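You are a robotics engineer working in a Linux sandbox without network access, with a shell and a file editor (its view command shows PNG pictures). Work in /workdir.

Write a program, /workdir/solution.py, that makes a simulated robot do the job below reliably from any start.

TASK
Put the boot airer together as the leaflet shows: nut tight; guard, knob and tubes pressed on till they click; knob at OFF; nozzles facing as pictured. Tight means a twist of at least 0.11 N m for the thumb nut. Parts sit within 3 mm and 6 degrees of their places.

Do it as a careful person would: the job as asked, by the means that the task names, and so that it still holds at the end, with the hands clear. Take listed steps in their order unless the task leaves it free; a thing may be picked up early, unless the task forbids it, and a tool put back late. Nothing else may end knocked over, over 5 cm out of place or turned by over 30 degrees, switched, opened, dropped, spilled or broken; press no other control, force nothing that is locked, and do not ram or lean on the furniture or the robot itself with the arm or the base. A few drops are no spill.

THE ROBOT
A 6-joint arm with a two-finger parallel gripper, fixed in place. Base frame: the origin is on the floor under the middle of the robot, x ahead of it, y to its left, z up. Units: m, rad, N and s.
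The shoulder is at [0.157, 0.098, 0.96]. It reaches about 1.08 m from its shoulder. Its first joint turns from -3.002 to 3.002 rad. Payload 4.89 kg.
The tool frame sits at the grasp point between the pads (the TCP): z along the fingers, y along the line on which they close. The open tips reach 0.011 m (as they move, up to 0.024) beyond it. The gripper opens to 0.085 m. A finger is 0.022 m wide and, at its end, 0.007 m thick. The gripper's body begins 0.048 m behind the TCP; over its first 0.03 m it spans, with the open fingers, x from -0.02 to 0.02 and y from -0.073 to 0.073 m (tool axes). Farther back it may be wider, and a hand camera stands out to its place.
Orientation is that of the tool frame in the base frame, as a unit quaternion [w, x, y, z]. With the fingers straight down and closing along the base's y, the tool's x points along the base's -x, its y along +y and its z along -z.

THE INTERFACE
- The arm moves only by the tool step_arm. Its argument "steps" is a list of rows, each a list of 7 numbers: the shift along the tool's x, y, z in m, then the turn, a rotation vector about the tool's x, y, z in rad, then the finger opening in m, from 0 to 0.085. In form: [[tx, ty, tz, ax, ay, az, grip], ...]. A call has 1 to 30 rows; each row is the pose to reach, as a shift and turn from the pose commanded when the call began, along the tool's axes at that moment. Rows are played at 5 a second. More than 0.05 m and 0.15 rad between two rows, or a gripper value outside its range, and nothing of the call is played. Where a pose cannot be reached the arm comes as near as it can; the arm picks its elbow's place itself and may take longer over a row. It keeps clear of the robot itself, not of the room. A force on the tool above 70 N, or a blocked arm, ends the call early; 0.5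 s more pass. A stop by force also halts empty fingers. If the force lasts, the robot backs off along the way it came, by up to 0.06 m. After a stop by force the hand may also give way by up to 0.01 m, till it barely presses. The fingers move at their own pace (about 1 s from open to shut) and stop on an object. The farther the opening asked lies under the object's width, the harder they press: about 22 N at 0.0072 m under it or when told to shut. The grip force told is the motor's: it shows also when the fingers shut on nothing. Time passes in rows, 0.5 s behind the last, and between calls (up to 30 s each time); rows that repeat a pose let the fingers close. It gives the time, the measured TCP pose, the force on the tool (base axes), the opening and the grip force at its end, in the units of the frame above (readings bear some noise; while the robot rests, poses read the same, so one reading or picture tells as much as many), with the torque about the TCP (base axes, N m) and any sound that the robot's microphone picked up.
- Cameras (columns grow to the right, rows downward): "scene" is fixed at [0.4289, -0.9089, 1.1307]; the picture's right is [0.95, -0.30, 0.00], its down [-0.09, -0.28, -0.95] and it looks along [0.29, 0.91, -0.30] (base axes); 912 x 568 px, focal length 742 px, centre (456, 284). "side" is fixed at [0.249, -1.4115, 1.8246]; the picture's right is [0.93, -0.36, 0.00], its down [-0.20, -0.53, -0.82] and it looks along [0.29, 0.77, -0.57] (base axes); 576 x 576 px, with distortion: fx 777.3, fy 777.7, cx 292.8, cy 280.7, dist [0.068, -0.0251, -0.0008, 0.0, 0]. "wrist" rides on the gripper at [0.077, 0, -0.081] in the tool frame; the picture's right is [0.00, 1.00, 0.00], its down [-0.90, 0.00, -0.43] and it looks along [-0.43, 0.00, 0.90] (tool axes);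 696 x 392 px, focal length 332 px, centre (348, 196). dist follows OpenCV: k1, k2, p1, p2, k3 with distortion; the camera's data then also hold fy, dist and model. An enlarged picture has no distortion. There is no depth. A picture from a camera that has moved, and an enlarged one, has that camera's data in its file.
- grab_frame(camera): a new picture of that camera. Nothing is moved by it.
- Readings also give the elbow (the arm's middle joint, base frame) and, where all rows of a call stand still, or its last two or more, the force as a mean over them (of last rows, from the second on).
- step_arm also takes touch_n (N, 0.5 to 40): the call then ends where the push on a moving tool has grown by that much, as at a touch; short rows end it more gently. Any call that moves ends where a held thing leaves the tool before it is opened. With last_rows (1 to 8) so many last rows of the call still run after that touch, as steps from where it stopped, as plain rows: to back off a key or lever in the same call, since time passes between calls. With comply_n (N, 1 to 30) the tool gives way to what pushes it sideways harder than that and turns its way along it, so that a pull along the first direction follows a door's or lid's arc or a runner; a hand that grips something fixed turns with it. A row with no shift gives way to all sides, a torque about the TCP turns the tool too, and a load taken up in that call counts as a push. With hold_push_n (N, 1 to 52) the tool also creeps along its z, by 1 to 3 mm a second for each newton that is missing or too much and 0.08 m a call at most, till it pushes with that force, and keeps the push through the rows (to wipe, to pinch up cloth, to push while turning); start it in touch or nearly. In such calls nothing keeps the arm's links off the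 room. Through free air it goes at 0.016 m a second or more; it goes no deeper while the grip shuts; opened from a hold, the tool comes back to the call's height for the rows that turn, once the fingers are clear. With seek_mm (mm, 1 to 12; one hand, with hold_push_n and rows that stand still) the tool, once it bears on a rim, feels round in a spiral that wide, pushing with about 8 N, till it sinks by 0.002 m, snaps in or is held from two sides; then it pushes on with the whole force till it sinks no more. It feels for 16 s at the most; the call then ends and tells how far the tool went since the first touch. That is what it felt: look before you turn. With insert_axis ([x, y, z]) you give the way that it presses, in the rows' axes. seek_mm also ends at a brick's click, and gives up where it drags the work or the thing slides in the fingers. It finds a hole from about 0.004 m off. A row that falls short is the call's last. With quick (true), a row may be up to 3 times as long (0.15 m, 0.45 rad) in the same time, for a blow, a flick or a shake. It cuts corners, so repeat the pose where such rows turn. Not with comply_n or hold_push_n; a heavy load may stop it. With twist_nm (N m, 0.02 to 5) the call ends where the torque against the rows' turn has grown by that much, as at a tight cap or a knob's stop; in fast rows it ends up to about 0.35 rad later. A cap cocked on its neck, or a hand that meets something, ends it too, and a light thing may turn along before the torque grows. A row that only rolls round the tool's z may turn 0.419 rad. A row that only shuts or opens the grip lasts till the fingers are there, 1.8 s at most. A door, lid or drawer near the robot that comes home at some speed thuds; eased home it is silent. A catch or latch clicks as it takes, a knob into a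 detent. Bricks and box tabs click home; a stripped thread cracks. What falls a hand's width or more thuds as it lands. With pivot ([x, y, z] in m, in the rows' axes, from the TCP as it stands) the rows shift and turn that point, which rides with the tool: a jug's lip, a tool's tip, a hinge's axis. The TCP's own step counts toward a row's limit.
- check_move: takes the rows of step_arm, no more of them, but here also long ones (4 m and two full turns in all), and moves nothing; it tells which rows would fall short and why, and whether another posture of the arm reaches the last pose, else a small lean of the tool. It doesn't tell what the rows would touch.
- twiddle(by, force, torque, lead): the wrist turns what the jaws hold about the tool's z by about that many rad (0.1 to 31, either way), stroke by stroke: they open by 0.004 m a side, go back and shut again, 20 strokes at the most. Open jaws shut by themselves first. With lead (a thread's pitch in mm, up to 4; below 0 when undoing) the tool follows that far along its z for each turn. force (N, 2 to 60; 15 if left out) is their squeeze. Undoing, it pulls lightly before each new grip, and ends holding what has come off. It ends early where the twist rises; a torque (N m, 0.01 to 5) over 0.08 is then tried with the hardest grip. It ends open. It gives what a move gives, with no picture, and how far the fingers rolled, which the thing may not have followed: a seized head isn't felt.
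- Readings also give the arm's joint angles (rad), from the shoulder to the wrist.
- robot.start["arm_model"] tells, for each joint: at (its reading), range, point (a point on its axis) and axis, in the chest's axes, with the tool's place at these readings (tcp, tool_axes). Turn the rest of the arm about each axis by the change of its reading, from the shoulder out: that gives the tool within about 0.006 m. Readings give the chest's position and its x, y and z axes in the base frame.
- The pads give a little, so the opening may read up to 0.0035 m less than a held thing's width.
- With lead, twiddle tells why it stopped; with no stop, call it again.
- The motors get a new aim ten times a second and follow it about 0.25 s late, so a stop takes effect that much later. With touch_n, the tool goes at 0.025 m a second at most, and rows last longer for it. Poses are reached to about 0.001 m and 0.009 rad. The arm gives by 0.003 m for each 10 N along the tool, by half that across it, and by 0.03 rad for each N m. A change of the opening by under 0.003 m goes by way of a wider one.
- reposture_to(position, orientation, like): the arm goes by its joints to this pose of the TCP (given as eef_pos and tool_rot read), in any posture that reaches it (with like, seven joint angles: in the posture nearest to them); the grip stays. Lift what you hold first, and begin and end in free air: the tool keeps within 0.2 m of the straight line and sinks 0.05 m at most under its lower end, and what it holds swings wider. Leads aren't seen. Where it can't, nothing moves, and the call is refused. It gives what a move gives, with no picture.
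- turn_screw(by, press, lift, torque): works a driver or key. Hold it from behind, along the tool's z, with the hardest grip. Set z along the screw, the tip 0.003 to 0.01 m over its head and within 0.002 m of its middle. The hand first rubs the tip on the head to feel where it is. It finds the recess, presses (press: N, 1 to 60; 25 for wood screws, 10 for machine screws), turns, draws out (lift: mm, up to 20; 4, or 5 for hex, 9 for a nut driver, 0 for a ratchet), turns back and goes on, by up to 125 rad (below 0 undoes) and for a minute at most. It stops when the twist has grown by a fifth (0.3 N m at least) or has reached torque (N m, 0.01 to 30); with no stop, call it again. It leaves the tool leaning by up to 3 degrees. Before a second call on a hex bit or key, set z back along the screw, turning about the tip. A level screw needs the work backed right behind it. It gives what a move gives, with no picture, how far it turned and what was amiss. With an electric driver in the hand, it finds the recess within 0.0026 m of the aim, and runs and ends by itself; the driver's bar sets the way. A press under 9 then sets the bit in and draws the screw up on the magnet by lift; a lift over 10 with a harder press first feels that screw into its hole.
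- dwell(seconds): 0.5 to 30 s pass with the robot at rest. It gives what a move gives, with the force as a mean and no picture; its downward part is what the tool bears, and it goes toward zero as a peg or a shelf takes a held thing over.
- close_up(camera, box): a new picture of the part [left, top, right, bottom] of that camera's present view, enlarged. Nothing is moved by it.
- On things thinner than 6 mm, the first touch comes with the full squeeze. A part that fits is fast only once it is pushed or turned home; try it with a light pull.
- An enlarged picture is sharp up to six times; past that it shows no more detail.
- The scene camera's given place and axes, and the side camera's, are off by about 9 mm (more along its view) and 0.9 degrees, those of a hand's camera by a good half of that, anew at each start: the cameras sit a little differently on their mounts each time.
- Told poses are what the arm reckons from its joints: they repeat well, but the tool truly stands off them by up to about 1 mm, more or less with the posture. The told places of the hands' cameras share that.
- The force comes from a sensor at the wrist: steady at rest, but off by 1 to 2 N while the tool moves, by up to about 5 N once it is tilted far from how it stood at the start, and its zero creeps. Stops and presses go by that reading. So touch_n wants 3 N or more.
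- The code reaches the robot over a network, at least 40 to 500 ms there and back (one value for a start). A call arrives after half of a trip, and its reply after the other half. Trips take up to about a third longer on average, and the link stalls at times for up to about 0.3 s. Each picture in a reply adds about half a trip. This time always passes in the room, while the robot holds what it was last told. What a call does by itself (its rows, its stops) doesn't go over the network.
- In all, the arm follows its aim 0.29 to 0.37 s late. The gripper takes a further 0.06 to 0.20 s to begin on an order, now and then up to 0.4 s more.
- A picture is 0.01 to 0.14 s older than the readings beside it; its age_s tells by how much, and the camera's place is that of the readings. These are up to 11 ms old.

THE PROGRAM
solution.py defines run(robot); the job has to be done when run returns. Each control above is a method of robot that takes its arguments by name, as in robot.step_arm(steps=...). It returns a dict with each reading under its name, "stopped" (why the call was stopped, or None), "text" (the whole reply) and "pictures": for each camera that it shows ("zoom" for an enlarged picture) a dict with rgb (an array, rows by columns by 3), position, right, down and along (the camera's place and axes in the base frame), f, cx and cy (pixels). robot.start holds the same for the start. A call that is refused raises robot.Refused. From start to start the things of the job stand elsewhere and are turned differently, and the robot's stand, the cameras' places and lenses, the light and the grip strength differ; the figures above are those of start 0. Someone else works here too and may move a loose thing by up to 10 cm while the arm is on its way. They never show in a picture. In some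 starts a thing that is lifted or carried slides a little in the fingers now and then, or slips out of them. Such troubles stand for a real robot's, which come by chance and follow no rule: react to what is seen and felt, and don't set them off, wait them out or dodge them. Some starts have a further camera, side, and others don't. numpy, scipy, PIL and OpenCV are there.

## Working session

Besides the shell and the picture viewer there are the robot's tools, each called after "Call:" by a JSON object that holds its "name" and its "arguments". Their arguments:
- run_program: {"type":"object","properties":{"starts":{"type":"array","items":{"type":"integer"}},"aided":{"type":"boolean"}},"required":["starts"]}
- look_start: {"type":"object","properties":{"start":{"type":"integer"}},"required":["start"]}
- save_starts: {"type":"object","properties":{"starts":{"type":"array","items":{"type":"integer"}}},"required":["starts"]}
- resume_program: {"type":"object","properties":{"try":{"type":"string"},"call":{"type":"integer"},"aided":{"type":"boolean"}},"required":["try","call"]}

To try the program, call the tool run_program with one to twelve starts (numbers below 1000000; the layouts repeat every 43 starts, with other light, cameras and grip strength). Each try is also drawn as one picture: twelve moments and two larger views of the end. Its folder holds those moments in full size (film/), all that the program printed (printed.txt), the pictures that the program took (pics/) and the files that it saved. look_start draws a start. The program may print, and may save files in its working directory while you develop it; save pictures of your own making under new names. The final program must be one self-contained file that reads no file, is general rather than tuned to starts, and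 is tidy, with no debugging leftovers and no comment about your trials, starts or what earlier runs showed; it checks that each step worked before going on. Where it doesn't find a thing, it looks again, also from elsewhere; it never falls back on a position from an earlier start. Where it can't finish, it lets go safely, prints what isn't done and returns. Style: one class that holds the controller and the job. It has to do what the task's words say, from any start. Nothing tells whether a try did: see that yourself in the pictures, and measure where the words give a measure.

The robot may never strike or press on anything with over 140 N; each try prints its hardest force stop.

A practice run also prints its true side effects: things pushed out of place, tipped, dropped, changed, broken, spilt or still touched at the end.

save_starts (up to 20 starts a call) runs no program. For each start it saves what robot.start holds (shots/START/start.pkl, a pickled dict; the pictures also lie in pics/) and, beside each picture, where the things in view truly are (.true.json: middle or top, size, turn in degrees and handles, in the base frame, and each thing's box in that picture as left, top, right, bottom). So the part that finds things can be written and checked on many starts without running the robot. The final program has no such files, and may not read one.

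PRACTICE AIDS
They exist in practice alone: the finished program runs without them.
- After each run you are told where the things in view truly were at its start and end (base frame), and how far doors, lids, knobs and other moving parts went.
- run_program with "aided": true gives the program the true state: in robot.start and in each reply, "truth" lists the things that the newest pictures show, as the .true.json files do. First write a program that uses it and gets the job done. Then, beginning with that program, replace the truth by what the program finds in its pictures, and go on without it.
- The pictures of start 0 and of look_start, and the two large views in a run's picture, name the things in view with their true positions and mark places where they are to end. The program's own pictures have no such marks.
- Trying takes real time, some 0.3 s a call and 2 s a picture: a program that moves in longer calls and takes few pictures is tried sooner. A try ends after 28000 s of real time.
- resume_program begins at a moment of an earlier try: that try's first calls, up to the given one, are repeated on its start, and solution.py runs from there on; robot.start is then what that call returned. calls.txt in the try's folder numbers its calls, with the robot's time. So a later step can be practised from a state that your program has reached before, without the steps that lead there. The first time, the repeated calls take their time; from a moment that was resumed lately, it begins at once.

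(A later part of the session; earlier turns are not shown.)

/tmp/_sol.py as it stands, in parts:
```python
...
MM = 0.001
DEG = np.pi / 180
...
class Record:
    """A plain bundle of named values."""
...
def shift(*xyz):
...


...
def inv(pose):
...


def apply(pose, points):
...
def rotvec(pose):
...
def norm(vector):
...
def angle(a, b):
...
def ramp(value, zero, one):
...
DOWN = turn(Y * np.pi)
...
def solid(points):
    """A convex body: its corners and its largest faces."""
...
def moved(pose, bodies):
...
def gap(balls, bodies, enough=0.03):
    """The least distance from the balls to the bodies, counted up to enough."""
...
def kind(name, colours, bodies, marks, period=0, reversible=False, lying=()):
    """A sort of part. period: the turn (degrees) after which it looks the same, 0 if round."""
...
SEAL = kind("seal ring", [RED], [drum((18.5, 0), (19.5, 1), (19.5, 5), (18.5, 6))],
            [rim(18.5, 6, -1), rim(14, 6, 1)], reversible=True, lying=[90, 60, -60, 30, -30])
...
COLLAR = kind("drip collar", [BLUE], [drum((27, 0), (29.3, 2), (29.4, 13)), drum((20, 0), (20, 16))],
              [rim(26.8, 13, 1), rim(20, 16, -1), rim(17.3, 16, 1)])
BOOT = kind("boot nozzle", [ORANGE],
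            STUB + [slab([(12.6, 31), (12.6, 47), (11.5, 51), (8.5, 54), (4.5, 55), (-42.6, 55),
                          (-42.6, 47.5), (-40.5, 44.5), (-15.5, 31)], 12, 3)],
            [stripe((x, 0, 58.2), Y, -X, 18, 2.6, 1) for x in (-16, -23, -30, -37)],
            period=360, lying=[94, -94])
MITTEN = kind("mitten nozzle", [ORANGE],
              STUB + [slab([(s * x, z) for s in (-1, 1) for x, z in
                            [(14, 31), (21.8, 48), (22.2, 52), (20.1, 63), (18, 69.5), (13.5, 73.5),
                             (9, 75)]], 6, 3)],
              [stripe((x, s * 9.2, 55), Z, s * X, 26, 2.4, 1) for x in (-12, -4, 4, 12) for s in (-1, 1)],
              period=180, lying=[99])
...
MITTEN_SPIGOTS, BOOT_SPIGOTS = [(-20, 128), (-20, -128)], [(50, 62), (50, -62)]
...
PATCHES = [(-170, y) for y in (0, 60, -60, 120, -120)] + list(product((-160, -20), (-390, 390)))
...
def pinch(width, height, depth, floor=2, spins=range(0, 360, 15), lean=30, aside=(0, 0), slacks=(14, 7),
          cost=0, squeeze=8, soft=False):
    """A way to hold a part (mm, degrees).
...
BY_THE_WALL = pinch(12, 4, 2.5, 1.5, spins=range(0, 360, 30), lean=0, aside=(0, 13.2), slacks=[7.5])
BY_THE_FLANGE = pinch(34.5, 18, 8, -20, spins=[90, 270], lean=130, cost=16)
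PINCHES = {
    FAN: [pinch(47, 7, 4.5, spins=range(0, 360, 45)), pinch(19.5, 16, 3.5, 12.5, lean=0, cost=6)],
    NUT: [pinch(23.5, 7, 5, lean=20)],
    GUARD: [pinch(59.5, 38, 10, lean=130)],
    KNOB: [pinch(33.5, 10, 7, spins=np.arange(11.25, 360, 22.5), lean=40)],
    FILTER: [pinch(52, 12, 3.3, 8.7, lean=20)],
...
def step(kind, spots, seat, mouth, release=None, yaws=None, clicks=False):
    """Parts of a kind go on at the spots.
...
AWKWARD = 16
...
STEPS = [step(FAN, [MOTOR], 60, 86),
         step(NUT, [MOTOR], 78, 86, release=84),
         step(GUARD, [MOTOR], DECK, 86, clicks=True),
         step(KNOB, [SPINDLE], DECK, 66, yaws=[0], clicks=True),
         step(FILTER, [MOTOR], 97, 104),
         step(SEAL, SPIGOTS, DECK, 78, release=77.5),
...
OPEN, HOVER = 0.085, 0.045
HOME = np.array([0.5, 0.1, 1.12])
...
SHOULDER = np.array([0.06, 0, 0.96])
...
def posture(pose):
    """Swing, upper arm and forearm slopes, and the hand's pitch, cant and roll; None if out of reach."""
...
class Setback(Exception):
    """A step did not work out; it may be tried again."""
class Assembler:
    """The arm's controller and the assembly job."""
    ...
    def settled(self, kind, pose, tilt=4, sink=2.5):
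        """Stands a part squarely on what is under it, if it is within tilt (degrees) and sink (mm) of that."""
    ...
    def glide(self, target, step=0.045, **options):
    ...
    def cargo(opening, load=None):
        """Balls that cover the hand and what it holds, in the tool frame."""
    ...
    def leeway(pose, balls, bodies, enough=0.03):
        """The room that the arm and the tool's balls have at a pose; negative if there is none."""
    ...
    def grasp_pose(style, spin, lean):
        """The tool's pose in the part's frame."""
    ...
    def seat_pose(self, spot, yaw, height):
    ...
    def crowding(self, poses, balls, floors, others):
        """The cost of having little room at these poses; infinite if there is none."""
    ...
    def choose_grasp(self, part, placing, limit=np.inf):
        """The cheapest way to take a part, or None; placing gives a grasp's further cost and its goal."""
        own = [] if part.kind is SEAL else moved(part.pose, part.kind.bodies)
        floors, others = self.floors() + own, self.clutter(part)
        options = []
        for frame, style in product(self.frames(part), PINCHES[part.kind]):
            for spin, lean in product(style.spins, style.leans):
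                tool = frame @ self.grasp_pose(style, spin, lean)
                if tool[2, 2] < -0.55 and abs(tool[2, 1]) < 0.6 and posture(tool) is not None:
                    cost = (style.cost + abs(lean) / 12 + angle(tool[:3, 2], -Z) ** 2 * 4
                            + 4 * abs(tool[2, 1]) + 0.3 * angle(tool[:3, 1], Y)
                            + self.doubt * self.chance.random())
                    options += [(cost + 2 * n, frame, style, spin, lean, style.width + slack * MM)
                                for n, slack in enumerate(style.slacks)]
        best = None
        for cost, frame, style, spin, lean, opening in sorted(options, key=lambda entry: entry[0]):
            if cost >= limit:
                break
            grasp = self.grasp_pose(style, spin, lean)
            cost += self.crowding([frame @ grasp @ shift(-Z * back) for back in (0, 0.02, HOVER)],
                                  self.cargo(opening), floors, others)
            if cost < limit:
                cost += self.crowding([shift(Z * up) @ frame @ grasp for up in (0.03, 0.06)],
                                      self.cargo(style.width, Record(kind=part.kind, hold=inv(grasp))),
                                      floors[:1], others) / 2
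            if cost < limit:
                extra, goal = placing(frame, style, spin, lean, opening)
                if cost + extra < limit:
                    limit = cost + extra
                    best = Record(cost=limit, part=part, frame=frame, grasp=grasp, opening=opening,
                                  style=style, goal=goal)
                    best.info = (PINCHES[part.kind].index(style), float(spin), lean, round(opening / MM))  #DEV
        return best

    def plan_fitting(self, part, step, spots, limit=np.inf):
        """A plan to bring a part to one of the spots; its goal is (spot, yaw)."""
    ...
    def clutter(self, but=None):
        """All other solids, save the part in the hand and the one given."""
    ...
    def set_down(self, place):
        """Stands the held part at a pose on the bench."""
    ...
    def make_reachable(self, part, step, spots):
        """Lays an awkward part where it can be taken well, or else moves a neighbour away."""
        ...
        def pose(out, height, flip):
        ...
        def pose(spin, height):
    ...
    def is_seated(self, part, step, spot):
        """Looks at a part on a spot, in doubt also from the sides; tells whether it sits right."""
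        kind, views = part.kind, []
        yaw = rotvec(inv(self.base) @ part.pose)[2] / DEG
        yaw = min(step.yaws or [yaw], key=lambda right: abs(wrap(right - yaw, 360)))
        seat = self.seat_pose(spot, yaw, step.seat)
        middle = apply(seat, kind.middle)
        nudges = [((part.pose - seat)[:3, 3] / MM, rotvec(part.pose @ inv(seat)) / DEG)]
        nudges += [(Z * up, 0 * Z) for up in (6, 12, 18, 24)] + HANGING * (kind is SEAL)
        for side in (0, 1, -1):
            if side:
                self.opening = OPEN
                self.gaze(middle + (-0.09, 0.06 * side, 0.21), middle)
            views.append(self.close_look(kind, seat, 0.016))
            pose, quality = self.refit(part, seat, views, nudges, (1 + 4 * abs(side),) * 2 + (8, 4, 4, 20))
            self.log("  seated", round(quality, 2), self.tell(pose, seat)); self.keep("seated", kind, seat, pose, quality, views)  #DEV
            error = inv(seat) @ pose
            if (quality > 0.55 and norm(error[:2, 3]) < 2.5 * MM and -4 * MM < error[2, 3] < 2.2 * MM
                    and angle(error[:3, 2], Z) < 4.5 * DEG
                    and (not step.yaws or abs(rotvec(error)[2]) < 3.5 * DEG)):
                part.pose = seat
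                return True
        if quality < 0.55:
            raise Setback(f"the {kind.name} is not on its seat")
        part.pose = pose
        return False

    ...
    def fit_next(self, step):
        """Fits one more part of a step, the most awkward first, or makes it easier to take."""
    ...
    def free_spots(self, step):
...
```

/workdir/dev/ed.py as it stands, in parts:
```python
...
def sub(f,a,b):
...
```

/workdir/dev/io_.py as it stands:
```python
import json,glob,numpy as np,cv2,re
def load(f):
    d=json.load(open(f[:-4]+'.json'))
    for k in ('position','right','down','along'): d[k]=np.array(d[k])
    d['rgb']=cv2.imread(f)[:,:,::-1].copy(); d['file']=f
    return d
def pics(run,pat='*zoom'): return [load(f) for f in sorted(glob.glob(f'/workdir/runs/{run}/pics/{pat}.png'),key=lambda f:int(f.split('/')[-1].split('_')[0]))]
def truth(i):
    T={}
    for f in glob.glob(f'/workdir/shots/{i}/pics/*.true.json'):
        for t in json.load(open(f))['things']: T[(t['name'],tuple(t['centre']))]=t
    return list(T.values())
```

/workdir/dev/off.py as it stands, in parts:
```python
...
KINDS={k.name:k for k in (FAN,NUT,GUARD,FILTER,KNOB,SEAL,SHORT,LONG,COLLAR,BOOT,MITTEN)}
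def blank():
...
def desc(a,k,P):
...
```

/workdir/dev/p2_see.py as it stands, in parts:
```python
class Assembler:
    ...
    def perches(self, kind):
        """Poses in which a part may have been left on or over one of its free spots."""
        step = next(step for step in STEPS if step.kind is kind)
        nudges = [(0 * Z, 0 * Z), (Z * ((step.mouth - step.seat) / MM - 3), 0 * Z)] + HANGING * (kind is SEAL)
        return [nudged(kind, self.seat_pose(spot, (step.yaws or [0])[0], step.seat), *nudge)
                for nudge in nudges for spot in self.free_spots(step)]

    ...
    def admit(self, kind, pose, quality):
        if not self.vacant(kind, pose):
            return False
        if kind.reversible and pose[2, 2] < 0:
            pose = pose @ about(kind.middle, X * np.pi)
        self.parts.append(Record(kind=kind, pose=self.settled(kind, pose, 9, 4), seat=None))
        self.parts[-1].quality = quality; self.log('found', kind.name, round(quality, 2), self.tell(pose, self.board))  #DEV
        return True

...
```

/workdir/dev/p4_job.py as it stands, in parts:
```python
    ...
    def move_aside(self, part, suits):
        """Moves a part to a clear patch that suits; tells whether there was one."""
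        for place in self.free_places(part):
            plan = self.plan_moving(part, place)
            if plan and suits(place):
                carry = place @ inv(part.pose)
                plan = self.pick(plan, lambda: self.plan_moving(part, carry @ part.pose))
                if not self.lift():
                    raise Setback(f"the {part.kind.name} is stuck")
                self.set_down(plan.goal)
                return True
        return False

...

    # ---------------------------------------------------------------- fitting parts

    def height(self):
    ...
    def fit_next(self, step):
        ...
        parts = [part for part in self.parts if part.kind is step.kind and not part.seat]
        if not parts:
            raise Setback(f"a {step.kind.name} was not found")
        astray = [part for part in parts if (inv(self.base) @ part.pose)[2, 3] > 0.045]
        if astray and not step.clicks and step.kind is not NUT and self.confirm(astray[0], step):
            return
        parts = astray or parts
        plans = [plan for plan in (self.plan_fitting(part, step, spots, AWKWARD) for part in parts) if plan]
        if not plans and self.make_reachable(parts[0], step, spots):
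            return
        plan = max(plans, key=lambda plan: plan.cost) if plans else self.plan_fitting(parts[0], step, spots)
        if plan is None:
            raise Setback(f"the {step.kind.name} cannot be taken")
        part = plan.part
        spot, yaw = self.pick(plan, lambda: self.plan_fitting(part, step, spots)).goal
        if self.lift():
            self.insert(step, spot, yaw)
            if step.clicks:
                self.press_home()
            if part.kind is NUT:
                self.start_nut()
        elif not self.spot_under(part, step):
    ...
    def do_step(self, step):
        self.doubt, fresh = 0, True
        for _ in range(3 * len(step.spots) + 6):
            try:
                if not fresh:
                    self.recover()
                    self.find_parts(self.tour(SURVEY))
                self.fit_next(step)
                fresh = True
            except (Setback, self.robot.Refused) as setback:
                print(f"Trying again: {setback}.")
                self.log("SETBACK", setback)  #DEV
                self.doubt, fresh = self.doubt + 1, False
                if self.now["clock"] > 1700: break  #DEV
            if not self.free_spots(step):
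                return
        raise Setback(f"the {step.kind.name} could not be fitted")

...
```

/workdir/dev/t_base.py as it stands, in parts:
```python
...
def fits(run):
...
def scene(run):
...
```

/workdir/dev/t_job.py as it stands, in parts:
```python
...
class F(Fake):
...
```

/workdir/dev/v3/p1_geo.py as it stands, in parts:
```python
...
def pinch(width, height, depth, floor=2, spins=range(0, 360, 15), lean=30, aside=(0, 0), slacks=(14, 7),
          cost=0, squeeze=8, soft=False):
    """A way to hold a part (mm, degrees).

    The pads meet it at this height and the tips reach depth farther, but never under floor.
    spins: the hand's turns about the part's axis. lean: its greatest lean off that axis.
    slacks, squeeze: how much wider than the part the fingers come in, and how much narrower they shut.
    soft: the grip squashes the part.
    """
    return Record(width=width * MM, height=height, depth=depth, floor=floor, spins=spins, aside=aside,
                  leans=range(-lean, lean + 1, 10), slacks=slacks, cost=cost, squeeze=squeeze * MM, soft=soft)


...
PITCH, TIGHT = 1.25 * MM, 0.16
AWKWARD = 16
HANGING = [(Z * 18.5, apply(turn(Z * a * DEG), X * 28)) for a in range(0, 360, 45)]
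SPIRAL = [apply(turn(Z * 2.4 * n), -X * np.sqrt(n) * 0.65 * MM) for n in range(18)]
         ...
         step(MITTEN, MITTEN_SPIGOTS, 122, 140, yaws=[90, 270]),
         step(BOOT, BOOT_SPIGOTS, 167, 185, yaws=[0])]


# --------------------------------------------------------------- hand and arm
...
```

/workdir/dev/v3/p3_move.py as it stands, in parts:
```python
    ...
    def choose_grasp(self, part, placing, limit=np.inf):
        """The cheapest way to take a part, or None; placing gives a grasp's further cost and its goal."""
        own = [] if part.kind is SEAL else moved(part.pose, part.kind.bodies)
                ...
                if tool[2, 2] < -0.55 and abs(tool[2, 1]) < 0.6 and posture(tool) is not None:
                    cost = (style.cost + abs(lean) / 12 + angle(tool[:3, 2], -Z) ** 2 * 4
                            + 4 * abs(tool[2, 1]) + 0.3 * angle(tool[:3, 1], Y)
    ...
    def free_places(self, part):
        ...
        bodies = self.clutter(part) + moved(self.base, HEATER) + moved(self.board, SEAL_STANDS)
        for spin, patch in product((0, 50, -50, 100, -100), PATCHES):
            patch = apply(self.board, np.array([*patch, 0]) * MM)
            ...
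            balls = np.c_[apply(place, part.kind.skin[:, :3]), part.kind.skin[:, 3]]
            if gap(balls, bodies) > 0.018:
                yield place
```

View /workdir/runs/021_start51/film.png

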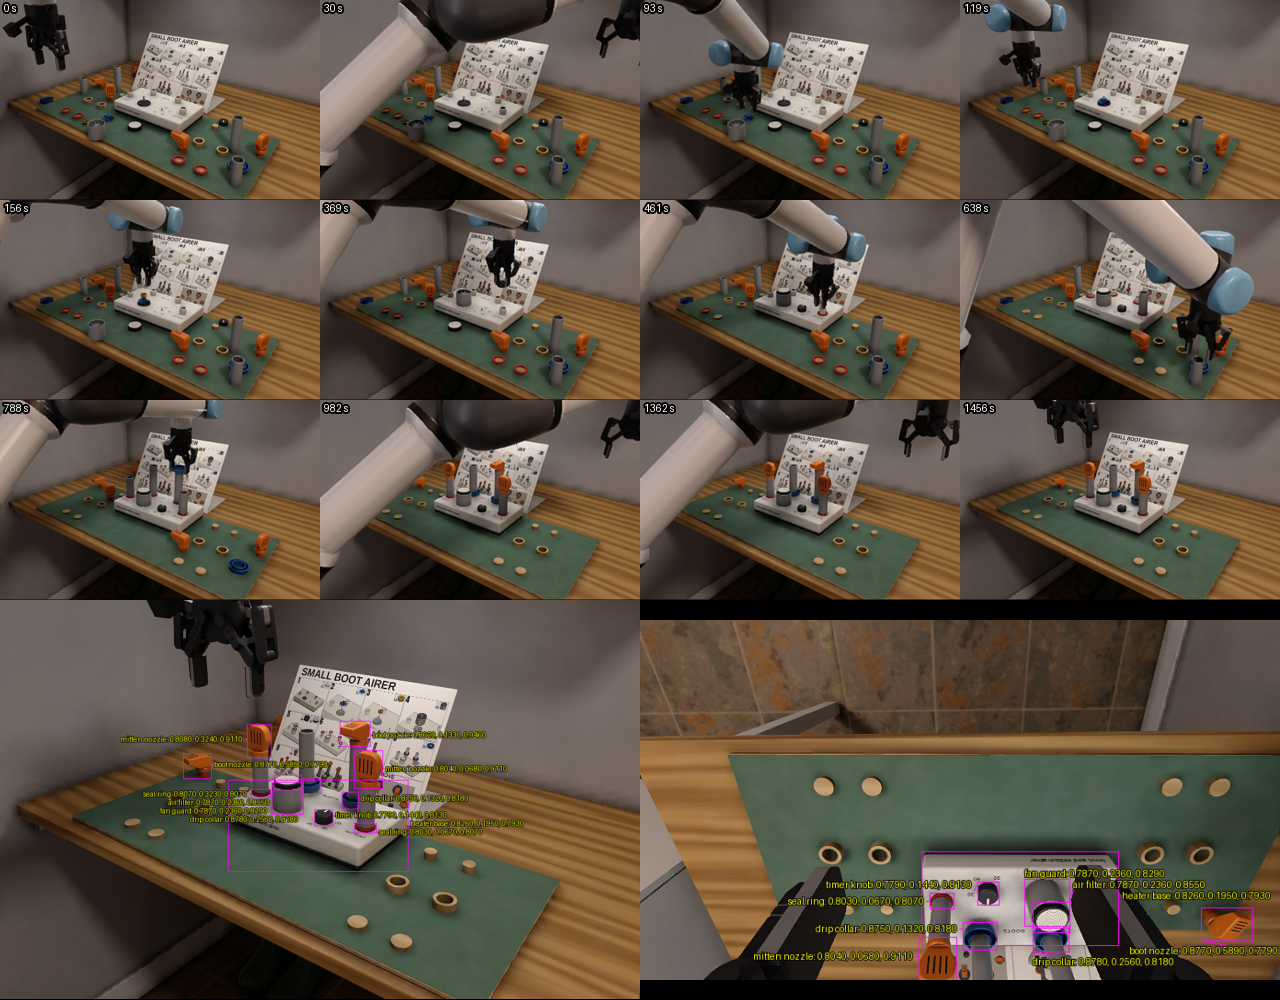

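```bash
cd /workdir; export OMP_NUM_THREADS=1; cat > /tmp/t.py <<'E'
__name__='x'
exec(open('/workdir/dev/t_base.py').read())
a,ends,views,parts=scene('021_start51')
r=fits('021_start51')[-1]
a.parts=[Record(kind=KINDS[n],pose=p,seat=s) for n,p,s in r['parts']]
a.doubt=0;a.chance=np.random.default_rng(0)
b=[p for p in a.parts if p.kind is BOOT and (inv(a.base)@p.pose)[2,3]<.03][0]
print(b.pose[:3,3], norm(b.pose[:2,3]-SHOULDER[:2]))
floors,others=a.floors()+moved(b.pose,BOOT.bodies),a.clutter(b)
for n,style in enumerate(PINCHES[BOOT]):
  for spin in style.spins:
    out=[]
    for lean in range(-130,131,10):
        tool=b.pose@a.grasp_pose(style,spin,lean)
        if tool[2,2]>0: continue
        ok=[posture(tool@shift(-Z*k)) is not None for k in (0,.02,HOVER)]+[posture(shift(Z*k)@tool) is not None for k in (.03,.06)]
        if any(ok): out.append(f"{lean}:{''.join('x' if o else '.' for o in ok)}:{a.leeway(tool,a.cargo(style.width+.014),floors)*1000:.0f}/{a.leeway(tool,a.cargo(style.width+.014),others)*1000:.0f}")
    print(n,spin,*out)
E
python3 /tmp/t.py; python3 - <<'E'
import json,glob,numpy as np
for s in range(20):
    f=glob.glob(f'/workdir/shots/{s}/pics/*scene.true.json')
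    if not f: continue
    T=json.load(open(f[0])); T=T if isinstance(T,list) else T.get('things',T)
    b=[t for t in T if t['name']=='heater base'][0]
    far=sorted([(round(float(np.hypot(t['centre'][0]-.06,t['centre'][1])),3),t['name']) for t in T if 'centre' in t])[-2:]
    print(s,b['centre'],far)
E
```

```text
[0.8903 0.5845 0.7495] 1.015400711752868
0 0 -70:..x..:-1000/-1000 -60:.xx.x:-1000/-1000 -50:.xxxx:-1000/-1000 -40:..x..:-1000/-1000
1 180 40:..x..:-1000/-1000 50:.xxxx:-1000/-1000 60:.xx.x:-1000/-1000 70:..x..:-1000/-1000
2 90 -80:.xxxx:-1000/-1000 -70:xxxxx:-11/-1 -60:xxxxx:-42/-2 -50:xxxxx:6/-38 -40:xxxxx:6/-47 -30:xxxx.:6/-28
3 -90 30:xxxx.:6/-28 40:xxxxx:6/-47 50:xxxxx:6/-38 60:xxxxx:-42/-69 70:xxxxx:-72/-60 80:.xxxx:-1000/-1000
4 90 -80:..x..:-1000/-1000 -70:xxxxx:-33/-11 -60:xxxxx:-12/-9 -50:xxxxx:-7/-9 -40:xxxxx:-10/-59 -30:.xx..:-1000/-1000
4 270 30:.xx..:-1000/-1000 40:xxxxx:-10/-59 50:xxxxx:-6/-46 60:xxxxx:-4/-79 70:xxxxx:-10/-11 80:..x..:-1000/-1000
0 [0.826, 0.023, 0.793] [(0.868, 'mitten nozzle'), (0.929, 'mitten nozzle')]
1 [0.624, 0.045, 0.793] [(0.69, 'thumb nut'), (0.708, 'boot nozzle')]
2 [0.625, -0.015, 0.793] [(0.646, 'drip collar'), (0.79, 'mitten nozzle')]
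3 [0.784, 0.144, 0.793] [(0.841, 'boot nozzle'), (0.849, 'drip collar')]
4 [0.734, 0.107, 0.793] [(0.748, 'drip collar'), (0.757, 'boot nozzle')]
5 [0.625, -0.015, 0.793] [(0.693, 'mitten nozzle'), (0.702, 'boot nozzle')]
6 [0.725, 0.185, 0.793] [(0.856, 'boot nozzle'), (0.863, 'mitten nozzle')]
7 [0.727, 0.19, 0.793] [(0.836, 'mitten nozzle'), (0.887, 'drip collar')]
8 [0.826, 0.195, 0.793] [(0.901, 'drip collar'), (1.007, 'boot nozzle')]
9 [0.625, 0.035, 0.793] [(0.695, 'mitten nozzle'), (0.758, 'drip collar')]
10 [0.625, 0.085, 0.793] [(0.719, 'fan wheel'), (0.743, 'thumb nut')]
11 [0.686, 0.039, 0.793] [(0.792, 'boot nozzle'), (0.805, 'boot nozzle')]
12 [0.776, 0.032, 0.793] [(0.867, 'boot nozzle'), (0.875, 'drip collar')]
13 [0.775, 0.035, 0.793] [(0.775, 'mitten nozzle'), (0.853, 'mitten nozzle')]
14 [0.675, 0.085, 0.793] [(0.733, 'drip collar'), (0.782, 'boot nozzle')]
15 [0.725, 0.035, 0.793] [(0.782, 'drip collar'), (0.85, 'mitten nozzle')]
16 [0.675, 0.137, 0.793] [(0.785, 'boot nozzle'), (0.83, 'mitten nozzle')]
17 [0.675, 0.085, 0.793] [(0.716, 'boot nozzle'), (0.765, 'mitten nozzle')]
18 [0.725, 0.135, 0.793] [(0.747, 'thumb nut'), (0.839, 'mitten nozzle')]
19 [0.675, 0.185, 0.793] [(0.784, 'boot nozzle'), (0.822, 'drip collar')]
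```

```bash
cd /workdir; export OMP_NUM_THREADS=1; cat dev/fake.py; cat dev/ed.py; mkdir -p dev/v4; cp dev/p[0-9]_*.py dev/v4/; cat > dev/mkworlds.py <<'E'
__name__='x'
exec(open('/workdir/dev/t_base.py').read())
W={}
for d in sorted(glob.glob('/workdir/runs/02[01]_*'))+sorted(glob.glob('/workdir/runs/013_*')):
    run=d.split('/')[-1]; s=int(run.split('start')[1])%43
    if s in W: continue
    r=fits(run)[0]
    if len(r['parts'])==19: W[s]=dict(base=r['base'],leaflet=r['leaflet'],parts=[(n,p) for n,p,_ in r['parts']])
print(sorted(W)); pickle.dump(W,open('/workdir/dev/worlds.pkl','wb'))
for s in sorted(W):
    w=W[s]; print(s,w['base'][:2,3].round(2),round(rotvec(w['base'])[2]/DEG,1),[f"{n.split()[0]}({(inv(w['base'])@p)[0,3]*1000:.0f},{(inv(w['base'])@p)[1,3]*1000:.0f})t{angle(p[:3,2],Z)/DEG:.0f}" for n,p in w['parts'] if (inv(w['base'])@p)[0,3]>.07 or abs((inv(w['base'])@p)[1,3])>.49])
E
python3 dev/mkworlds.py
```

```text
# kinematic stand-in for the robot: checks row limits, gives stored pictures
class Fake:
    class Refused(Exception): pass
    def __init__(s,i):
        s.start=pickle.load(open(f'/workdir/shots/{i}/start.pkl','rb')); q=s.start['tool_rot']
        s.T=shift(s.start['eef_pos']); s.T[:3,:3]=Rotation.from_quat([*q[1:],q[0]]).as_matrix(); s.t=0; s.w=.085
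    def rep(s):
        q=Rotation.from_matrix(s.T[:3,:3]).as_quat()
        return {'stopped':None,'clock':round(s.t,1),'eef_pos':s.T[:3,3].round(4),'tool_rot':np.round([q[3],*q[:3]],3),'gripper_width':s.w,'joint angles':posture(s.T)}
    def step_arm(s,steps,**k):
        assert len(steps)<=30; T0=s.T; P=np.eye(4)
        for r in steps:
            N=shift(r[:3])@turn(r[3:6]); assert norm(N[:3,3]-P[:3,3])<=.05 and norm(rotvec(inv(P)@N))<=.15,(r,); P=N; s.t+=.2
        s.T=T0@P; s.t+=.8; s.w=r[6]; return s.rep()
    def close_up(s,camera,box):
        p=dict(s.start['pictures']['wrist']); C=s.T@CAMERA; p.update(position=C[:3,3],right=C[:3,0],down=C[:3,1],along=C[:3,2]); return {'pictures':{'zoom':p}}
F={'g':'p1_geo','v':'p2_see','m':'p3_move','j':'p4_job'}
def sub(f,a,b):
    f=f'/workdir/dev/{F[f]}.py'; s=open(f).read(); assert s.count(a)==1,(f,s.count(a),a); open(f,'w').write(s.replace(a,b))
[0, 1, 2, 3, 4, 5, 6, 7, 8, 9, 10, 11, 12, 13, 14, 15, 16, 17, 18, 19]
0 [0.83 0.02] 0.9 ['long(104,305)t0', 'long(252,-257)t89', 'mitten(80,-204)t0']
1 [0.62 0.05] 1.0 ['short(207,308)t90']
2 [ 0.62 -0.02] -0.0 ['long(85,227)t0', 'long(130,-325)t0', 'mitten(139,308)t100']
3 [0.78 0.14] 0.4 ['mitten(77,-365)t0']
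4 [0.74 0.11] 0.4 ['long(-85,-593)t90', 'short(105,-321)t0']
5 [ 0.62 -0.01] 0.1 ['boot(97,-211)t0', 'mitten(94,230)t0']
6 [0.72 0.19] 0.0 ['long(78,300)t0', 'mitten(140,-375)t99', 'timer(105,-251)t0']
7 [0.73 0.19] 0.2 ['short(207,-326)t90', 'boot(110,-358)t0']
8 [0.83 0.2 ] -0.7 ['long(86,303)t0', 'timer(89,-245)t0']
9 [0.62 0.04] 0.0 ['drip(127,273)t12']
10 [0.62 0.09] 0.1 ['long(134,333)t0']
11 [0.69 0.04] -0.2 ['boot(128,-301)t0']
12 [0.78 0.03] 1.2 ['short(-190,537)t89', 'boot(91,-331)t0']
13 [0.78 0.03] 0.0 ['long(100,-268)t0']
14 [0.67 0.09] 0.0 ['long(99,-204)t0']
15 [0.72 0.04] 0.1 ['short(96,242)t0', 'short(96,-369)t0', 'mitten(95,346)t0']
16 [0.67 0.14] -1.1 []
17 [0.67 0.09] 0.0 ['long(237,-301)t89', 'mitten(83,227)t0']
18 [0.72 0.14] 0.0 ['long(252,-371)t90', 'mitten(-146,513)t100']
19 [0.68 0.19] 0.0 ['short(71,-262)t0', 'boot(-209,490)t0', 'timer(89,-202)t0']
```

```bash
cd /workdir; export OMP_NUM_THREADS=1; cat > dev/t_far.py <<'E'
"""dry runs of stored worlds (also mirrored) at far stands; only the far or tilted parts are really planned"""
__name__='x'
exec(open('/workdir/dev/t_job.py').read())
W=pickle.load(open('/workdir/dev/worlds.pkl','rb'))
M=np.diag([1.,-1,1,1])
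def far(s,mirror,xy,reach=.86):
    w=W[s]; a=Assembler(F(0)); out=[]
    def log(*x):
        if x[0]=='SETBACK' or (x[0]=='plan' and (x[2]>12 or x[4]=='aside')):
            t=' '.join(map(str,x[1:]))
            if t not in out: out.append(t)
    a.clings=lambda p:False; a.log=log; a.keep=lambda *x:None; a.refit=lambda part,start,*x:(start,1.0); a.find_parts=lambda v:None; a.tour=lambda s:[]
    a.base=a.board=shift(*xy,.75); m=M if mirror else np.eye(4)
    a.leaflet=[solid(apply(a.base@m@inv(w['base']),p)) for p in w['leaflet']]
    a.parts=[Record(kind=KINDS[n],pose=a.settled(KINDS[n],a.base@m@inv(w['base'])@p@m,9,4),seat=None) for n,p in w['parts']]
    a.glide(shift(HOME)@DOWN); failed=[]
    for st in STEPS:
        P=[p for p in a.parts if p.kind is st.kind]
        if any(norm((p.pose[:3,3]-SHOULDER)[:2])>reach for p in P):
            for n in range(6):
                try: a.fit_next(st)
                except Setback as e:
                    log('SETBACK',e); a.load=None; a.robot.held=False; break
                if not a.free_spots(st): break
            failed+=[f"{p.kind.name} r{norm((p.pose[:3,3]-SHOULDER)[:2]):.2f} {desc(a,p.kind,p.pose)}" for p in P if not p.seat]
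        for p in P:
            if not p.seat: p.seat=a.free_spots(st)[0]; p.pose=a.seat_pose(p.seat,(st.yaws or [0])[0],st.seat)
    return a,failed,out
if len(sys.argv)>2:
    os.chdir('/tmp'); xy=float(sys.argv[1]),float(sys.argv[2])
    for s in (map(int,sys.argv[3:]) if sys.argv[3:] else sorted(W)):
        for mirror in (0,1):
            t=time.time(); a,failed,out=far(s,mirror,xy)
            if failed or out: print(s,mirror,f'{time.time()-t:.0f}s','FAIL' if failed else 'ok',failed,out,flush=True)
E
timeout 560 python3 dev/t_far.py .826 .195
```

```text
0 1 13s FAIL ['long tube r1.11 [189.6 258.9   6.7] tilt 89.3 yaw -91.5'] ['mitten nozzle 1.7 (0, 0.0, 10, 32) aside', 'the long tube cannot be taken']
1 0 12s FAIL ['short tube r1.10 [167.  305.2   6.5] tilt 89.7 yaw 93.6'] ['the short tube cannot be taken']
2 0 6s FAIL ['mitten nozzle r1.04 [174.5 293.4   5. ] tilt 99.5 yaw 67.2'] ['the mitten nozzle cannot be taken']
2 1 5s ok [] ['mitten nozzle 15.4 (1, 270.0, 120, 64) aside', 'mitten nozzle 14.0 (1, 90.0, -80, 64) ((-20, 128), 270)']
5 1 8s FAIL ['boot nozzle r0.95 [ 97.3 210.9  29. ] tilt 0.0 yaw -82.1'] ['the boot nozzle cannot be taken']
6 0 5s ok [] ['mitten nozzle 15.5 (1, 90.0, 120, 64) aside', 'mitten nozzle 13.6 (1, 270.0, -70, 64) ((-20, 128), 90)']
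6 1 5s FAIL ['mitten nozzle r1.07 [177.9 371.4   5. ] tilt 99.3 yaw -95.3'] ['the mitten nozzle cannot be taken']
7 0 7s ok [] ['short tube 13.2 (2, 0.0, 70, 46) ((-20, -128), 240)']
7 1 11s FAIL ['short tube r1.10 [167.4 322.    7.6] tilt 89.9 yaw -84.7', 'boot nozzle r1.04 [110.  358.4  29. ] tilt 0.0 yaw -60.8'] ['the short tube cannot be taken', 'the boot nozzle cannot be taken']
9 0 3s FAIL ['drip collar r1.01 [128.4 273.1   3.3] tilt 12.2 yaw -0.2'] ['the drip collar cannot be taken']
10 1 4s ok [] ['boot nozzle 2.4 (1, 180.0, -20, 44) aside']
11 0 3s ok [] ['boot nozzle 15.4 (3, -90.0, -50, 75) ((50, -62), 0)']
11 1 4s FAIL ['boot nozzle r1.02 [127.5 300.9  19. ] tilt 0.0 yaw 138.1'] ['the boot nozzle cannot be taken']
12 1 5s FAIL ['boot nozzle r1.01 [ 91.2 331.4  29. ] tilt 0.0 yaw 112.8'] ['the boot nozzle cannot be taken']
15 0 6s FAIL ['mitten nozzle r1.02 [ 95.2 345.7  39. ] tilt 0.0 yaw 55.5'] ['the mitten nozzle cannot be taken']
16 0 5s ok [] ['boot nozzle 1.2 (1, 180.0, -10, 44) aside']
17 1 9s FAIL ['long tube r1.12 [174.6 301.1   6.2] tilt 89.4 yaw -90.1'] ['the long tube cannot be taken']
18 0 6s FAIL ['mitten nozzle r0.94 [-170.6  542.9    5.7] tilt 99.7 yaw -140.7'] ['the mitten nozzle cannot be taken', 'boot nozzle 12.2 (3, -90.0, 60, 75) ((50, -62), 0)']
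18 1 14s FAIL ['long tube r1.17 [189.8 369.5   6.9] tilt 89.7 yaw -88.7', 'boot nozzle r0.94 [-117.   508.5    7.5] tilt 94.5 yaw -172.5'] ['the long tube cannot be taken', 'the boot nozzle cannot be taken']
```

```bash
cd /workdir; export OMP_NUM_THREADS=1; python3 - <<'E'
exec(open('/workdir/dev/ed.py').read())
sub('g','BY_THE_FLANGE = pinch(34.5, 18, 8, -20, spins=[90, 270], lean=130, cost=16)','BY_THE_FLANGE = pinch(34.5, 18, 8, -20, lean=130, cost=16)')
E
cat > /tmp/t.py <<'E'
exec(open('/workdir/dev/off.py').read())
a=blank()
for k,S in PINCHES.items():
  if k is SEAL: continue
  for n,st in enumerate(S):
    spins=st.spins if k.period else st.spins[:1]
    for spin in spins:
        if spin>180: continue
        out=''
        for lean in st.leans:
            g=a.grasp_pose(st,spin,lean); b=a.cargo(st.width+.003)
            d=gap(np.c_[apply(g,b[:,:3]),b[:,3]],k.bodies); b=a.cargo(st.width+.014); d2=gap(np.c_[apply(g,b[:,:3]),b[:,3]],k.bodies)
            out+='x' if d>-.0005 else 'o' if d2>-.0003 else '.'
        if 'o' in out or '.' in out: print(k.name,n,spin,out)
E
python3 /tmp/t.py
```

```text
short tube 1 0 xxxxxxxxxxoooooooxxxxxxxxxx
short tube 2 0 xxxxxxxxxxoooooooxxxxxxxxxx
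long tube 1 0 xxxxxxxxxxoooooooxxxxxxxxxx
long tube 2 0 xxxxxxxxxxoooooooxxxxxxxxxx
long tube 3 0 xxxxxxxxxx......oxxxxxxxxxx
mitten nozzle 2 15 xxxxxxxxxxxxxxxoxxxxxxxxxxx
mitten nozzle 2 30 xxxxxxxoo........oooxxxxxxx
mitten nozzle 2 45 xxxxxxxoo.........oxxxxxxxx
mitten nozzle 2 60 xxxxxxxoo.........ooxxxxxxx
mitten nozzle 2 75 xxxxxxxx...........xxxxxxxx
mitten nozzle 2 90 xxxxxxxoo.........oxxxxxxxx
mitten nozzle 2 105 xxxxxxxx...........xxxxxxxx
mitten nozzle 2 120 xxxxxxxoo.........ooxxxxxxx
mitten nozzle 2 135 xxxxxxxoo.........oxxxxxxxx
mitten nozzle 2 150 xxxxxxxoo........oooxxxxxxx
boot nozzle 0 0 oxxxxxxxxxx
boot nozzle 1 180 xxxxxxxxxxo
boot nozzle 4 0 xxxxxxooooooxxxxxxxxxxxxxxx
boot nozzle 4 15 xxxxx........oooooxxxxxxxxx
boot nozzle 4 30 xxooo..........ooooooooooxx
boot nozzle 4 45 ooooo............oooooooooo
boot nozzle 4 60 ...oo...............oooo...
boot nozzle 4 75 oooooo...............oooooo
boot nozzle 4 90 oooooo...............oooooo
boot nozzle 4 105 ooooo................oooooo
boot nozzle 4 120 ...ooo................oo...
boot nozzle 4 135 ooooooooo.............ooooo
boot nozzle 4 150 xxoooooooooo..........oooxx
boot nozzle 4 165 xxxxxxxxxooooo........xxxxx
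boot nozzle 4 180 xxxxxxxxxxxxxxxooooooxxxxxx
```

```bash
cd /workdir; export OMP_NUM_THREADS=1; python3 - <<'E'
exec(open('/workdir/dev/ed.py').read())
sub('g','BY_THE_FLANGE = pinch(34.5, 18, 8, -20, lean=130, cost=16)','BY_THE_FLANGE = pinch(34.5, 16, 6, -20, lean=130, cost=16)')
E
sed -i 's/st.width+.003/st.width/; s/d>-.0005/d>-.0025/' /tmp/t.py; python3 /tmp/t.py
```

```text
short tube 1 0 xxxxxxxxxxxooooxxxxxxxxxxxx
short tube 2 0 xxxxxxxxxxoooooooxxxxxxxxxx
long tube 1 0 xxxxxxxxxxxooooxxxxxxxxxxxx
long tube 2 0 xxxxxxxxxxoooooooxxxxxxxxxx
long tube 3 0 xxxxxxxxxx......oxxxxxxxxxx
mitten nozzle 2 30 xxxxxxxxo........ooxxxxxxxx
mitten nozzle 2 45 xxxxxxxxo.........oxxxxxxxx
mitten nozzle 2 60 xxxxxxxxo.........oxxxxxxxx
mitten nozzle 2 75 xxxxxxxxo.........xxxxxxxxx
mitten nozzle 2 90 xxxxxxxxo.........xxxxxxxxx
mitten nozzle 2 105 xxxxxxxxo.........xxxxxxxxx
mitten nozzle 2 120 xxxxxxxxo.........oxxxxxxxx
mitten nozzle 2 135 xxxxxxxxo.........oxxxxxxxx
mitten nozzle 2 150 xxxxxxxxo........ooxxxxxxxx
boot nozzle 0 0 oxxxxxxxxxx
boot nozzle 1 180 xxxxxxxxxxo
boot nozzle 4 0 xxxxxxxxoxxxxxxxxxxxxxxxxxx
boot nozzle 4 15 xxxxxx.......oooooxxxxxxxxx
boot nozzle 4 30 xxxxxx.........oooooxxxxxxx
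boot nozzle 4 45 xxxxxx..........ooxxxxxxxxx
boot nozzle 4 60 xxxxxx.............oxxxxxxx
boot nozzle 4 75 xxxxxx..............oxxxxxx
boot nozzle 4 90 xxxxxx..............oxxxxxx
boot nozzle 4 105 xxxxxxo.............xxxxxxx
boot nozzle 4 120 xxxxxxx..............xxxxxx
boot nozzle 4 135 xxxxxxxxoo...........xxxxxx
boot nozzle 4 150 xxxxxxxooooo.........xxxxxx
boot nozzle 4 165 xxxxxxxxxooooo.......xxxxxx
```

```bash
cd /workdir; export OMP_NUM_THREADS=1; python3 - <<'E'
exec(open('/workdir/dev/ed.py').read())
sub('m','''            if cost < limit:
                cost += self.crowding([shift(Z * up) @ frame @ grasp for up in (0.03, 0.06)],
                                      self.cargo(style.width, Record(kind=part.kind, hold=inv(grasp))),
                                      floors[:1], others) / 2
''','''            if cost < limit and own:
                cost += 25 * ramp(self.leeway(frame @ grasp, self.cargo(style.width), own), -2 * MM, -5 * MM)
            if cost < limit:
                cost += self.crowding([shift(Z * up) @ frame @ grasp for up in (0.03, 0.06)],
                                      self.cargo(style.width, Record(kind=part.kind, hold=inv(grasp))),
                                      floors[:1], around) / 2
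''')
sub('m','''        floors, others = self.floors() + own, self.clutter(part)
        options = []
''','''        floors, others = self.floors() + own, self.clutter(part)
        middle = apply(part.pose, part.kind.middle)
        around = [body for body in others if norm(body.bounds.mean(0)[:2] - middle[:2]) > 5 * MM]
        options = []
''')
sub('j','''        kind, views = part.kind, []
        yaw = rotvec''','''        kind, views, enough = part.kind, [], 0.35 if step.clicks else 0.55
        yaw = rotvec''')
sub('j','if (quality > 0.55 and norm(error','if (quality > enough and norm(error')
sub('j','''        if quality < 0.55:
            raise Setback(f"the {kind.name} is not on''','''        if quality < enough:
            raise Setback(f"the {kind.name} is not on''')
E
cat > /tmp/t2.py <<'E'
exec(open('/workdir/dev/off.py').read())
a=blank()
for lean in (-60,-50,-40):
    st=PINCHES[BOOT][0]; g=a.grasp_pose(st,0,lean); b=a.cargo(st.width); print(gap(np.c_[apply(g,b[:,:3]),b[:,3]],BOOT.bodies))
E
python3 /tmp/t2.py; timeout 560 python3 dev/t_far.py .826 .195 8 2 5 7 9 11 12 15 18
```

```text
-0.0034166666666666677
-0.0028553836035867365
-0.001
8 0 7s ok [] ['boot nozzle 15.9 (0, 0.0, -50, 44) ((50, -62), 0)']
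2 0 7s FAIL ['mitten nozzle r1.04 [174.5 293.4   5. ] tilt 99.5 yaw 67.2'] ['the mitten nozzle cannot be taken']
2 1 7s FAIL ['mitten nozzle r0.67 [-170.     0.    11.9] tilt 99.5 yaw 108.0'] ['mitten nozzle 27.2 (2, 255.0, 100, 48) aside', 'mitten nozzle 17.6 (1, 270.0, 70, 64) aside', 'mitten nozzle 20.7 (1, 270.0, 80, 58) aside', 'mitten nozzle 20.8 (1, 270.0, 80, 58) aside', 'mitten nozzle 24.5 (2, 255.0, 80, 48) aside']
5 1 20s FAIL ['boot nozzle r0.95 [ 97.3 210.9  29. ] tilt 0.0 yaw -82.1'] ['the boot nozzle cannot be taken']
7 0 8s ok [] ['short tube 13.2 (2, 0.0, 70, 46) ((-20, -128), 240)']
7 1 18s FAIL ['short tube r1.10 [167.4 322.    7.6] tilt 89.9 yaw -84.7', 'boot nozzle r1.04 [110.  358.4  29. ] tilt 0.0 yaw -60.8'] ['the short tube cannot be taken', 'the boot nozzle cannot be taken']
9 0 3s FAIL ['drip collar r1.01 [128.4 273.1   3.3] tilt 12.2 yaw -0.2'] ['the drip collar cannot be taken']
11 0 3s ok [] ['boot nozzle 15.4 (3, -90.0, -50, 75) ((50, -62), 0)']
11 1 10s FAIL ['boot nozzle r1.02 [127.5 300.9  19. ] tilt 0.0 yaw 138.1'] ['the boot nozzle cannot be taken']
12 1 11s FAIL ['boot nozzle r1.01 [ 91.2 331.4  29. ] tilt 0.0 yaw 112.8'] ['the boot nozzle cannot be taken']
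15 0 13s FAIL ['mitten nozzle r1.02 [ 95.2 345.7  39. ] tilt 0.0 yaw 55.5'] ['the mitten nozzle cannot be taken']
18 0 8s ok [] ['mitten nozzle 25.2 (2, 255.0, -80, 48) aside', 'mitten nozzle 13.7 (1, 270.0, -70, 64) ((-20, 128), 90)', 'boot nozzle 12.2 (3, -90.0, 60, 75) ((50, -62), 0)']
18 1 19s FAIL ['long tube r1.17 [189.8 369.5   6.9] tilt 89.7 yaw -88.7', 'boot nozzle r0.94 [-117.   508.5    7.5] tilt 94.5 yaw -172.5'] ['the long tube cannot be taken', 'the boot nozzle cannot be taken']
```

```bash
cd /workdir; export OMP_NUM_THREADS=1; cat > /tmp/t3.py <<'E'
import sys; sys.argv=sys.argv[:1]
exec(open('/workdir/dev/t_far.py').read())
def mk(s,mirror,xy):
    w=W[s]; a=Assembler(F(0)); a.log=lambda *x:None
    a.base=a.board=shift(*xy,.75); m=M if mirror else np.eye(4)
    a.leaflet=[solid(apply(a.base@m@inv(w['base']),p)) for p in w['leaflet']]
    a.parts=[Record(kind=KINDS[n],pose=a.settled(KINDS[n],a.base@m@inv(w['base'])@p@m,9,4),seat=None) for n,p in w['parts']]
    return a
for s,m,k in [(5,1,BOOT),(7,1,BOOT),(9,0,COLLAR),(11,1,BOOT),(12,1,BOOT),(15,0,MITTEN),(18,1,BOOT),(2,0,MITTEN),(8,0,BOOT)]:
    a=mk(s,m,(.826,.195)); p=max([p for p in a.parts if p.kind is k],key=lambda p:norm((p.pose[:3,3]-SHOULDER)[:2]))
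    res=[]
    for mode in ('now','alone','sloppy-now','sloppy-late'):
        a=mk(s,m,(.826,.195)); p=max([p for p in a.parts if p.kind is k],key=lambda p:norm((p.pose[:3,3]-SHOULDER)[:2]))
        old=PINCHES[k]
        if mode=='alone': a.parts=[p]
        if 'sloppy' in mode:
            PINCHES[k]=[pinch(70,{BOOT:47,MITTEN:60,COLLAR:8}[k],7,lean=70,aside=(0,0),slacks=[14,0,-14,-25])]
        if 'late' in mode:
            for st in STEPS:
                if st.kind is k: break
                for q in a.parts:
                    if q.kind is st.kind: q.seat=a.free_spots(st)[0]; q.pose=a.seat_pose(q.seat,(st.yaws or [0])[0],st.seat)
        pl=a.choose_grasp(p,lambda *x:(0,None)); PINCHES[k]=old
        res.append(f"{mode}: {(round(pl.cost,1),pl.info) if pl else None}")
    print(s,m,k.name,*res)
E
python3 /tmp/t3.py
```

```text
5 1 boot nozzle now: (np.float64(6.2), (2, 90.0, -20, 75)) alone: (np.float64(6.2), (2, 90.0, -20, 75)) sloppy-now: (np.float64(2.4), (0, 135.0, -20, 84)) sloppy-late: (np.float64(2.7), (0, 345.0, 20, 84))
7 1 boot nozzle now: None alone: (np.float64(9.4), (2, 90.0, -40, 75)) sloppy-now: None sloppy-late: None
9 0 drip collar now: None alone: None sloppy-now: (np.float64(5.0), (0, 210.0, -40, 84)) sloppy-late: None
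11 1 boot nozzle now: (np.float64(10.0), (2, 90.0, 40, 75)) alone: (np.float64(10.0), (2, 90.0, 40, 75)) sloppy-now: (np.float64(6.2), (0, 45.0, 40, 84)) sloppy-late: None
12 1 boot nozzle now: (np.float64(7.7), (3, -90.0, -30, 75)) alone: (np.float64(7.7), (3, -90.0, -30, 75)) sloppy-now: (np.float64(4.9), (0, 315.0, -30, 84)) sloppy-late: None
15 0 mitten nozzle now: (np.float64(3.9), (0, 0.0, -30, 32)) alone: (np.float64(3.9), (0, 0.0, -30, 32)) sloppy-now: (np.float64(3.9), (0, 0.0, -30, 84)) sloppy-late: (np.float64(3.7), (0, 315.0, -30, 84))
18 1 boot nozzle now: (np.float64(16.9), (2, 90.0, 130, 75)) alone: (np.float64(16.9), (2, 90.0, 130, 75)) sloppy-now: None sloppy-late: None
2 0 mitten nozzle now: None alone: None sloppy-now: None sloppy-late: None
8 0 boot nozzle now: (np.float64(15.9), (0, 0.0, -50, 44)) alone: (np.float64(8.0), (2, 90.0, -30, 75)) sloppy-now: (np.float64(5.4), (0, 30.0, -40, 84)) sloppy-late: (np.float64(5.3), (0, 15.0, -40, 84))
```

```bash
cd /workdir; export OMP_NUM_THREADS=1; python3 - <<'E'
exec(open('/workdir/dev/ed.py').read())
sub('g','''    spins: the hand's turns about the part's axis. lean: its greatest lean off that axis.
''','''    spins: the hand's turns about the part's axis. lean: how far it may lean off that axis, save at need.
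''')
sub('g','''    return Record(width=width * MM, height=height, depth=depth, floor=floor, spins=spins, aside=aside,
                  leans=range(-lean, lean + 1, 10), slacks=slacks, cost=cost, squeeze=squeeze * MM, soft=soft)
''','''    most = lean + 20 * (0 < lean < 50)
    leans = {value: abs(value) / 12 + 10 * (abs(value) > lean) for value in range(-most, most + 1, 10)}
    return Record(width=width * MM, height=height, depth=depth, floor=floor, spins=spins, aside=aside,
                  leans=leans, slacks=slacks, cost=cost, squeeze=squeeze * MM, soft=soft)
''')
sub('m','cost = (style.cost + abs(lean) / 12 +','cost = (style.cost + style.leans[lean] +')
sub('m','own), -2 * MM, -5 * MM)','own), -2.5 * MM, -5.5 * MM)')
sub('m','''        for spin, patch in product((0, 50, -50, 100, -100), PATCHES):''','''        places = []
        for spin, patch in product((0, 50, -50, 100, -100), PATCHES):''')
sub('m','''            if gap(balls, bodies) > 0.018:
                yield place
''','''            places.append((gap(balls, bodies), place))
        return [place for room, place in sorted(places, key=lambda entry: -entry[0]) if room > 0.018]
''')
sub('v','seat=None))','seat=None, shifted=False))')
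sub('j','''                self.set_down(plan.goal)
                return True''','''                self.set_down(plan.goal)
                part.shifted = True
                return True''')
sub('j','''    # ---------------------------------------------------------------- fitting parts
''','''    def shut_in(self, part):
        """Tells whether the parts that are fitted before this one will keep the arm from it."""
        before = [Record(kind=step.kind, pose=self.seat_pose(spot, (step.yaws or [0])[0], step.seat))
                  for step in STEPS[:STEPS.index(STEP_OF[part.kind]) + 1] for spot in step.spots]
        parts, self.parts = self.parts, before
        plan = self.choose_grasp(part, lambda *grasp: (0, None), AWKWARD / 2)
        self.parts = parts
        return plan is None

    def look_ahead(self, current):
        """Brings a far part of a later step nearer while there is still room; tells whether it moved any."""
        return any(self.make_reachable(part, step, step.spots)
                   for step in STEPS[STEPS.index(current) + 1:] for part in self.parts
                   if part.kind is step.kind and not part.shifted
                   and norm((part.pose[:3, 3] - SHOULDER)[:2]) > FAR and self.shut_in(part))

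    # ---------------------------------------------------------------- fitting parts
''')
sub('j','''        if not plans and self.make_reachable(parts[0], step, spots):
            return
        plan = max(plans, key=lambda plan: plan.cost) if plans else self.plan_fitting(parts[0], step, spots)
        if plan is None:''','''        plan = max(plans, key=lambda plan: plan.cost) if plans else self.plan_fitting(parts[0], step, spots)
        if not plans and not (plan and parts[0].shifted) and self.make_reachable(parts[0], step, spots):
            return
        if plan is None:''')
sub('j','''                self.fit_next(step)
                fresh''','''                if self.doubt > 1 or not self.look_ahead(step):
                    self.fit_next(step)
                fresh''')
sub('j','range(3 * len(step.spots) + 6)','range(3 * len(step.spots) + 8)')
sub('g','''         step(BOOT, BOOT_SPIGOTS, 167, 185, yaws=[0])]
''','''         step(BOOT, BOOT_SPIGOTS, 167, 185, yaws=[0])]
STEP_OF = {step.kind: step for step in STEPS}
''')
sub('g','AWKWARD = 16\n','AWKWARD, FAR = 16, 0.88\n')
sub('v','        step = next(step for step in STEPS if step.kind is kind)\n','        step = STEP_OF[kind]\n')
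E
sed -i 's/seat=None)/seat=None,shifted=False)/' dev/t_far.py dev/t_job.py
python3 - <<'E'
s=open('/workdir/dev/t_far.py').read()
s=s.replace("""        P=[p for p in a.parts if p.kind is st.kind]
""","""        P=[p for p in a.parts if p.kind is st.kind]
        try:
            for n in range(4):
                if not a.look_ahead(st): break
                out.append('^early@'+st.kind.name)
        except Setback as e: log('SETBACK','early',e); a.load=None; a.robot.held=False
""")
open('/workdir/dev/t_far.py','w').write(s)
E
timeout 570 python3 dev/t_far.py .826 .195 8 2 5 7 9 11 12 15 18
```

```text
8 0 8s ok [] ['boot nozzle 11.7 (0, 0.0, -50, 44) aside', '^early@fan wheel']
2 0 14s FAIL ['mitten nozzle r1.04 [174.5 293.4   5. ] tilt 99.5 yaw 67.2'] ['long tube 2.2 (0, 0.0, -20, 46) aside', '^early@fan wheel', 'the mitten nozzle cannot be taken']
2 1 6s ok [] ['mitten nozzle 25.5 (2, 90.0, -110, 48) aside', '^early@fan wheel']
5 0 5s ok [] ['mitten nozzle 4.1 (0, 0.0, -30, 32) aside', '^early@fan wheel']
5 1 5s ok [] ['boot nozzle 10.1 (2, 90.0, -40, 75) aside', '^early@fan wheel']
7 0 9s ok [] ['short tube 13.2 (2, 0.0, 70, 46) ((-20, -128), 240)']
7 1 94s FAIL ['short tube r1.10 [167.4 322.    7.6] tilt 89.9 yaw -84.7', 'boot nozzle r1.04 [110.  358.4  29. ] tilt 0.0 yaw -60.8'] ['the short tube cannot be taken', 'the boot nozzle cannot be taken']
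9 0 4s ok [] ['drip collar 15.9 (0, 45.0, 40, 72) aside', '^early@fan wheel']
11 0 5s ok [] ['boot nozzle 6.3 (3, -90.0, -20, 75) aside', '^early@fan wheel']
11 1 4s ok [] ['boot nozzle 10.0 (2, 90.0, 40, 75) aside', '^early@fan wheel']
12 1 4s ok [] ['mitten nozzle 3.9 (0, 180.0, -30, 32) aside', '^early@fan wheel', 'boot nozzle 7.7 (3, -90.0, -30, 75) aside', '^early@fan wheel']
15 0 8s ok [] ['mitten nozzle 3.9 (0, 0.0, -30, 32) aside', '^early@fan wheel']
18 0 10s ok [] ['mitten nozzle 25.2 (2, 255.0, -80, 48) aside', '^early@fan wheel', 'boot nozzle 12.2 (3, -90.0, 60, 75) ((50, -62), 0)']
18 1 12s FAIL ['long tube r1.17 [189.8 369.5   6.9] tilt 89.7 yaw -88.7'] ['boot nozzle 19.9 (2, 90.0, 130, 75) aside', '^early@timer knob', 'the long tube cannot be taken']
```

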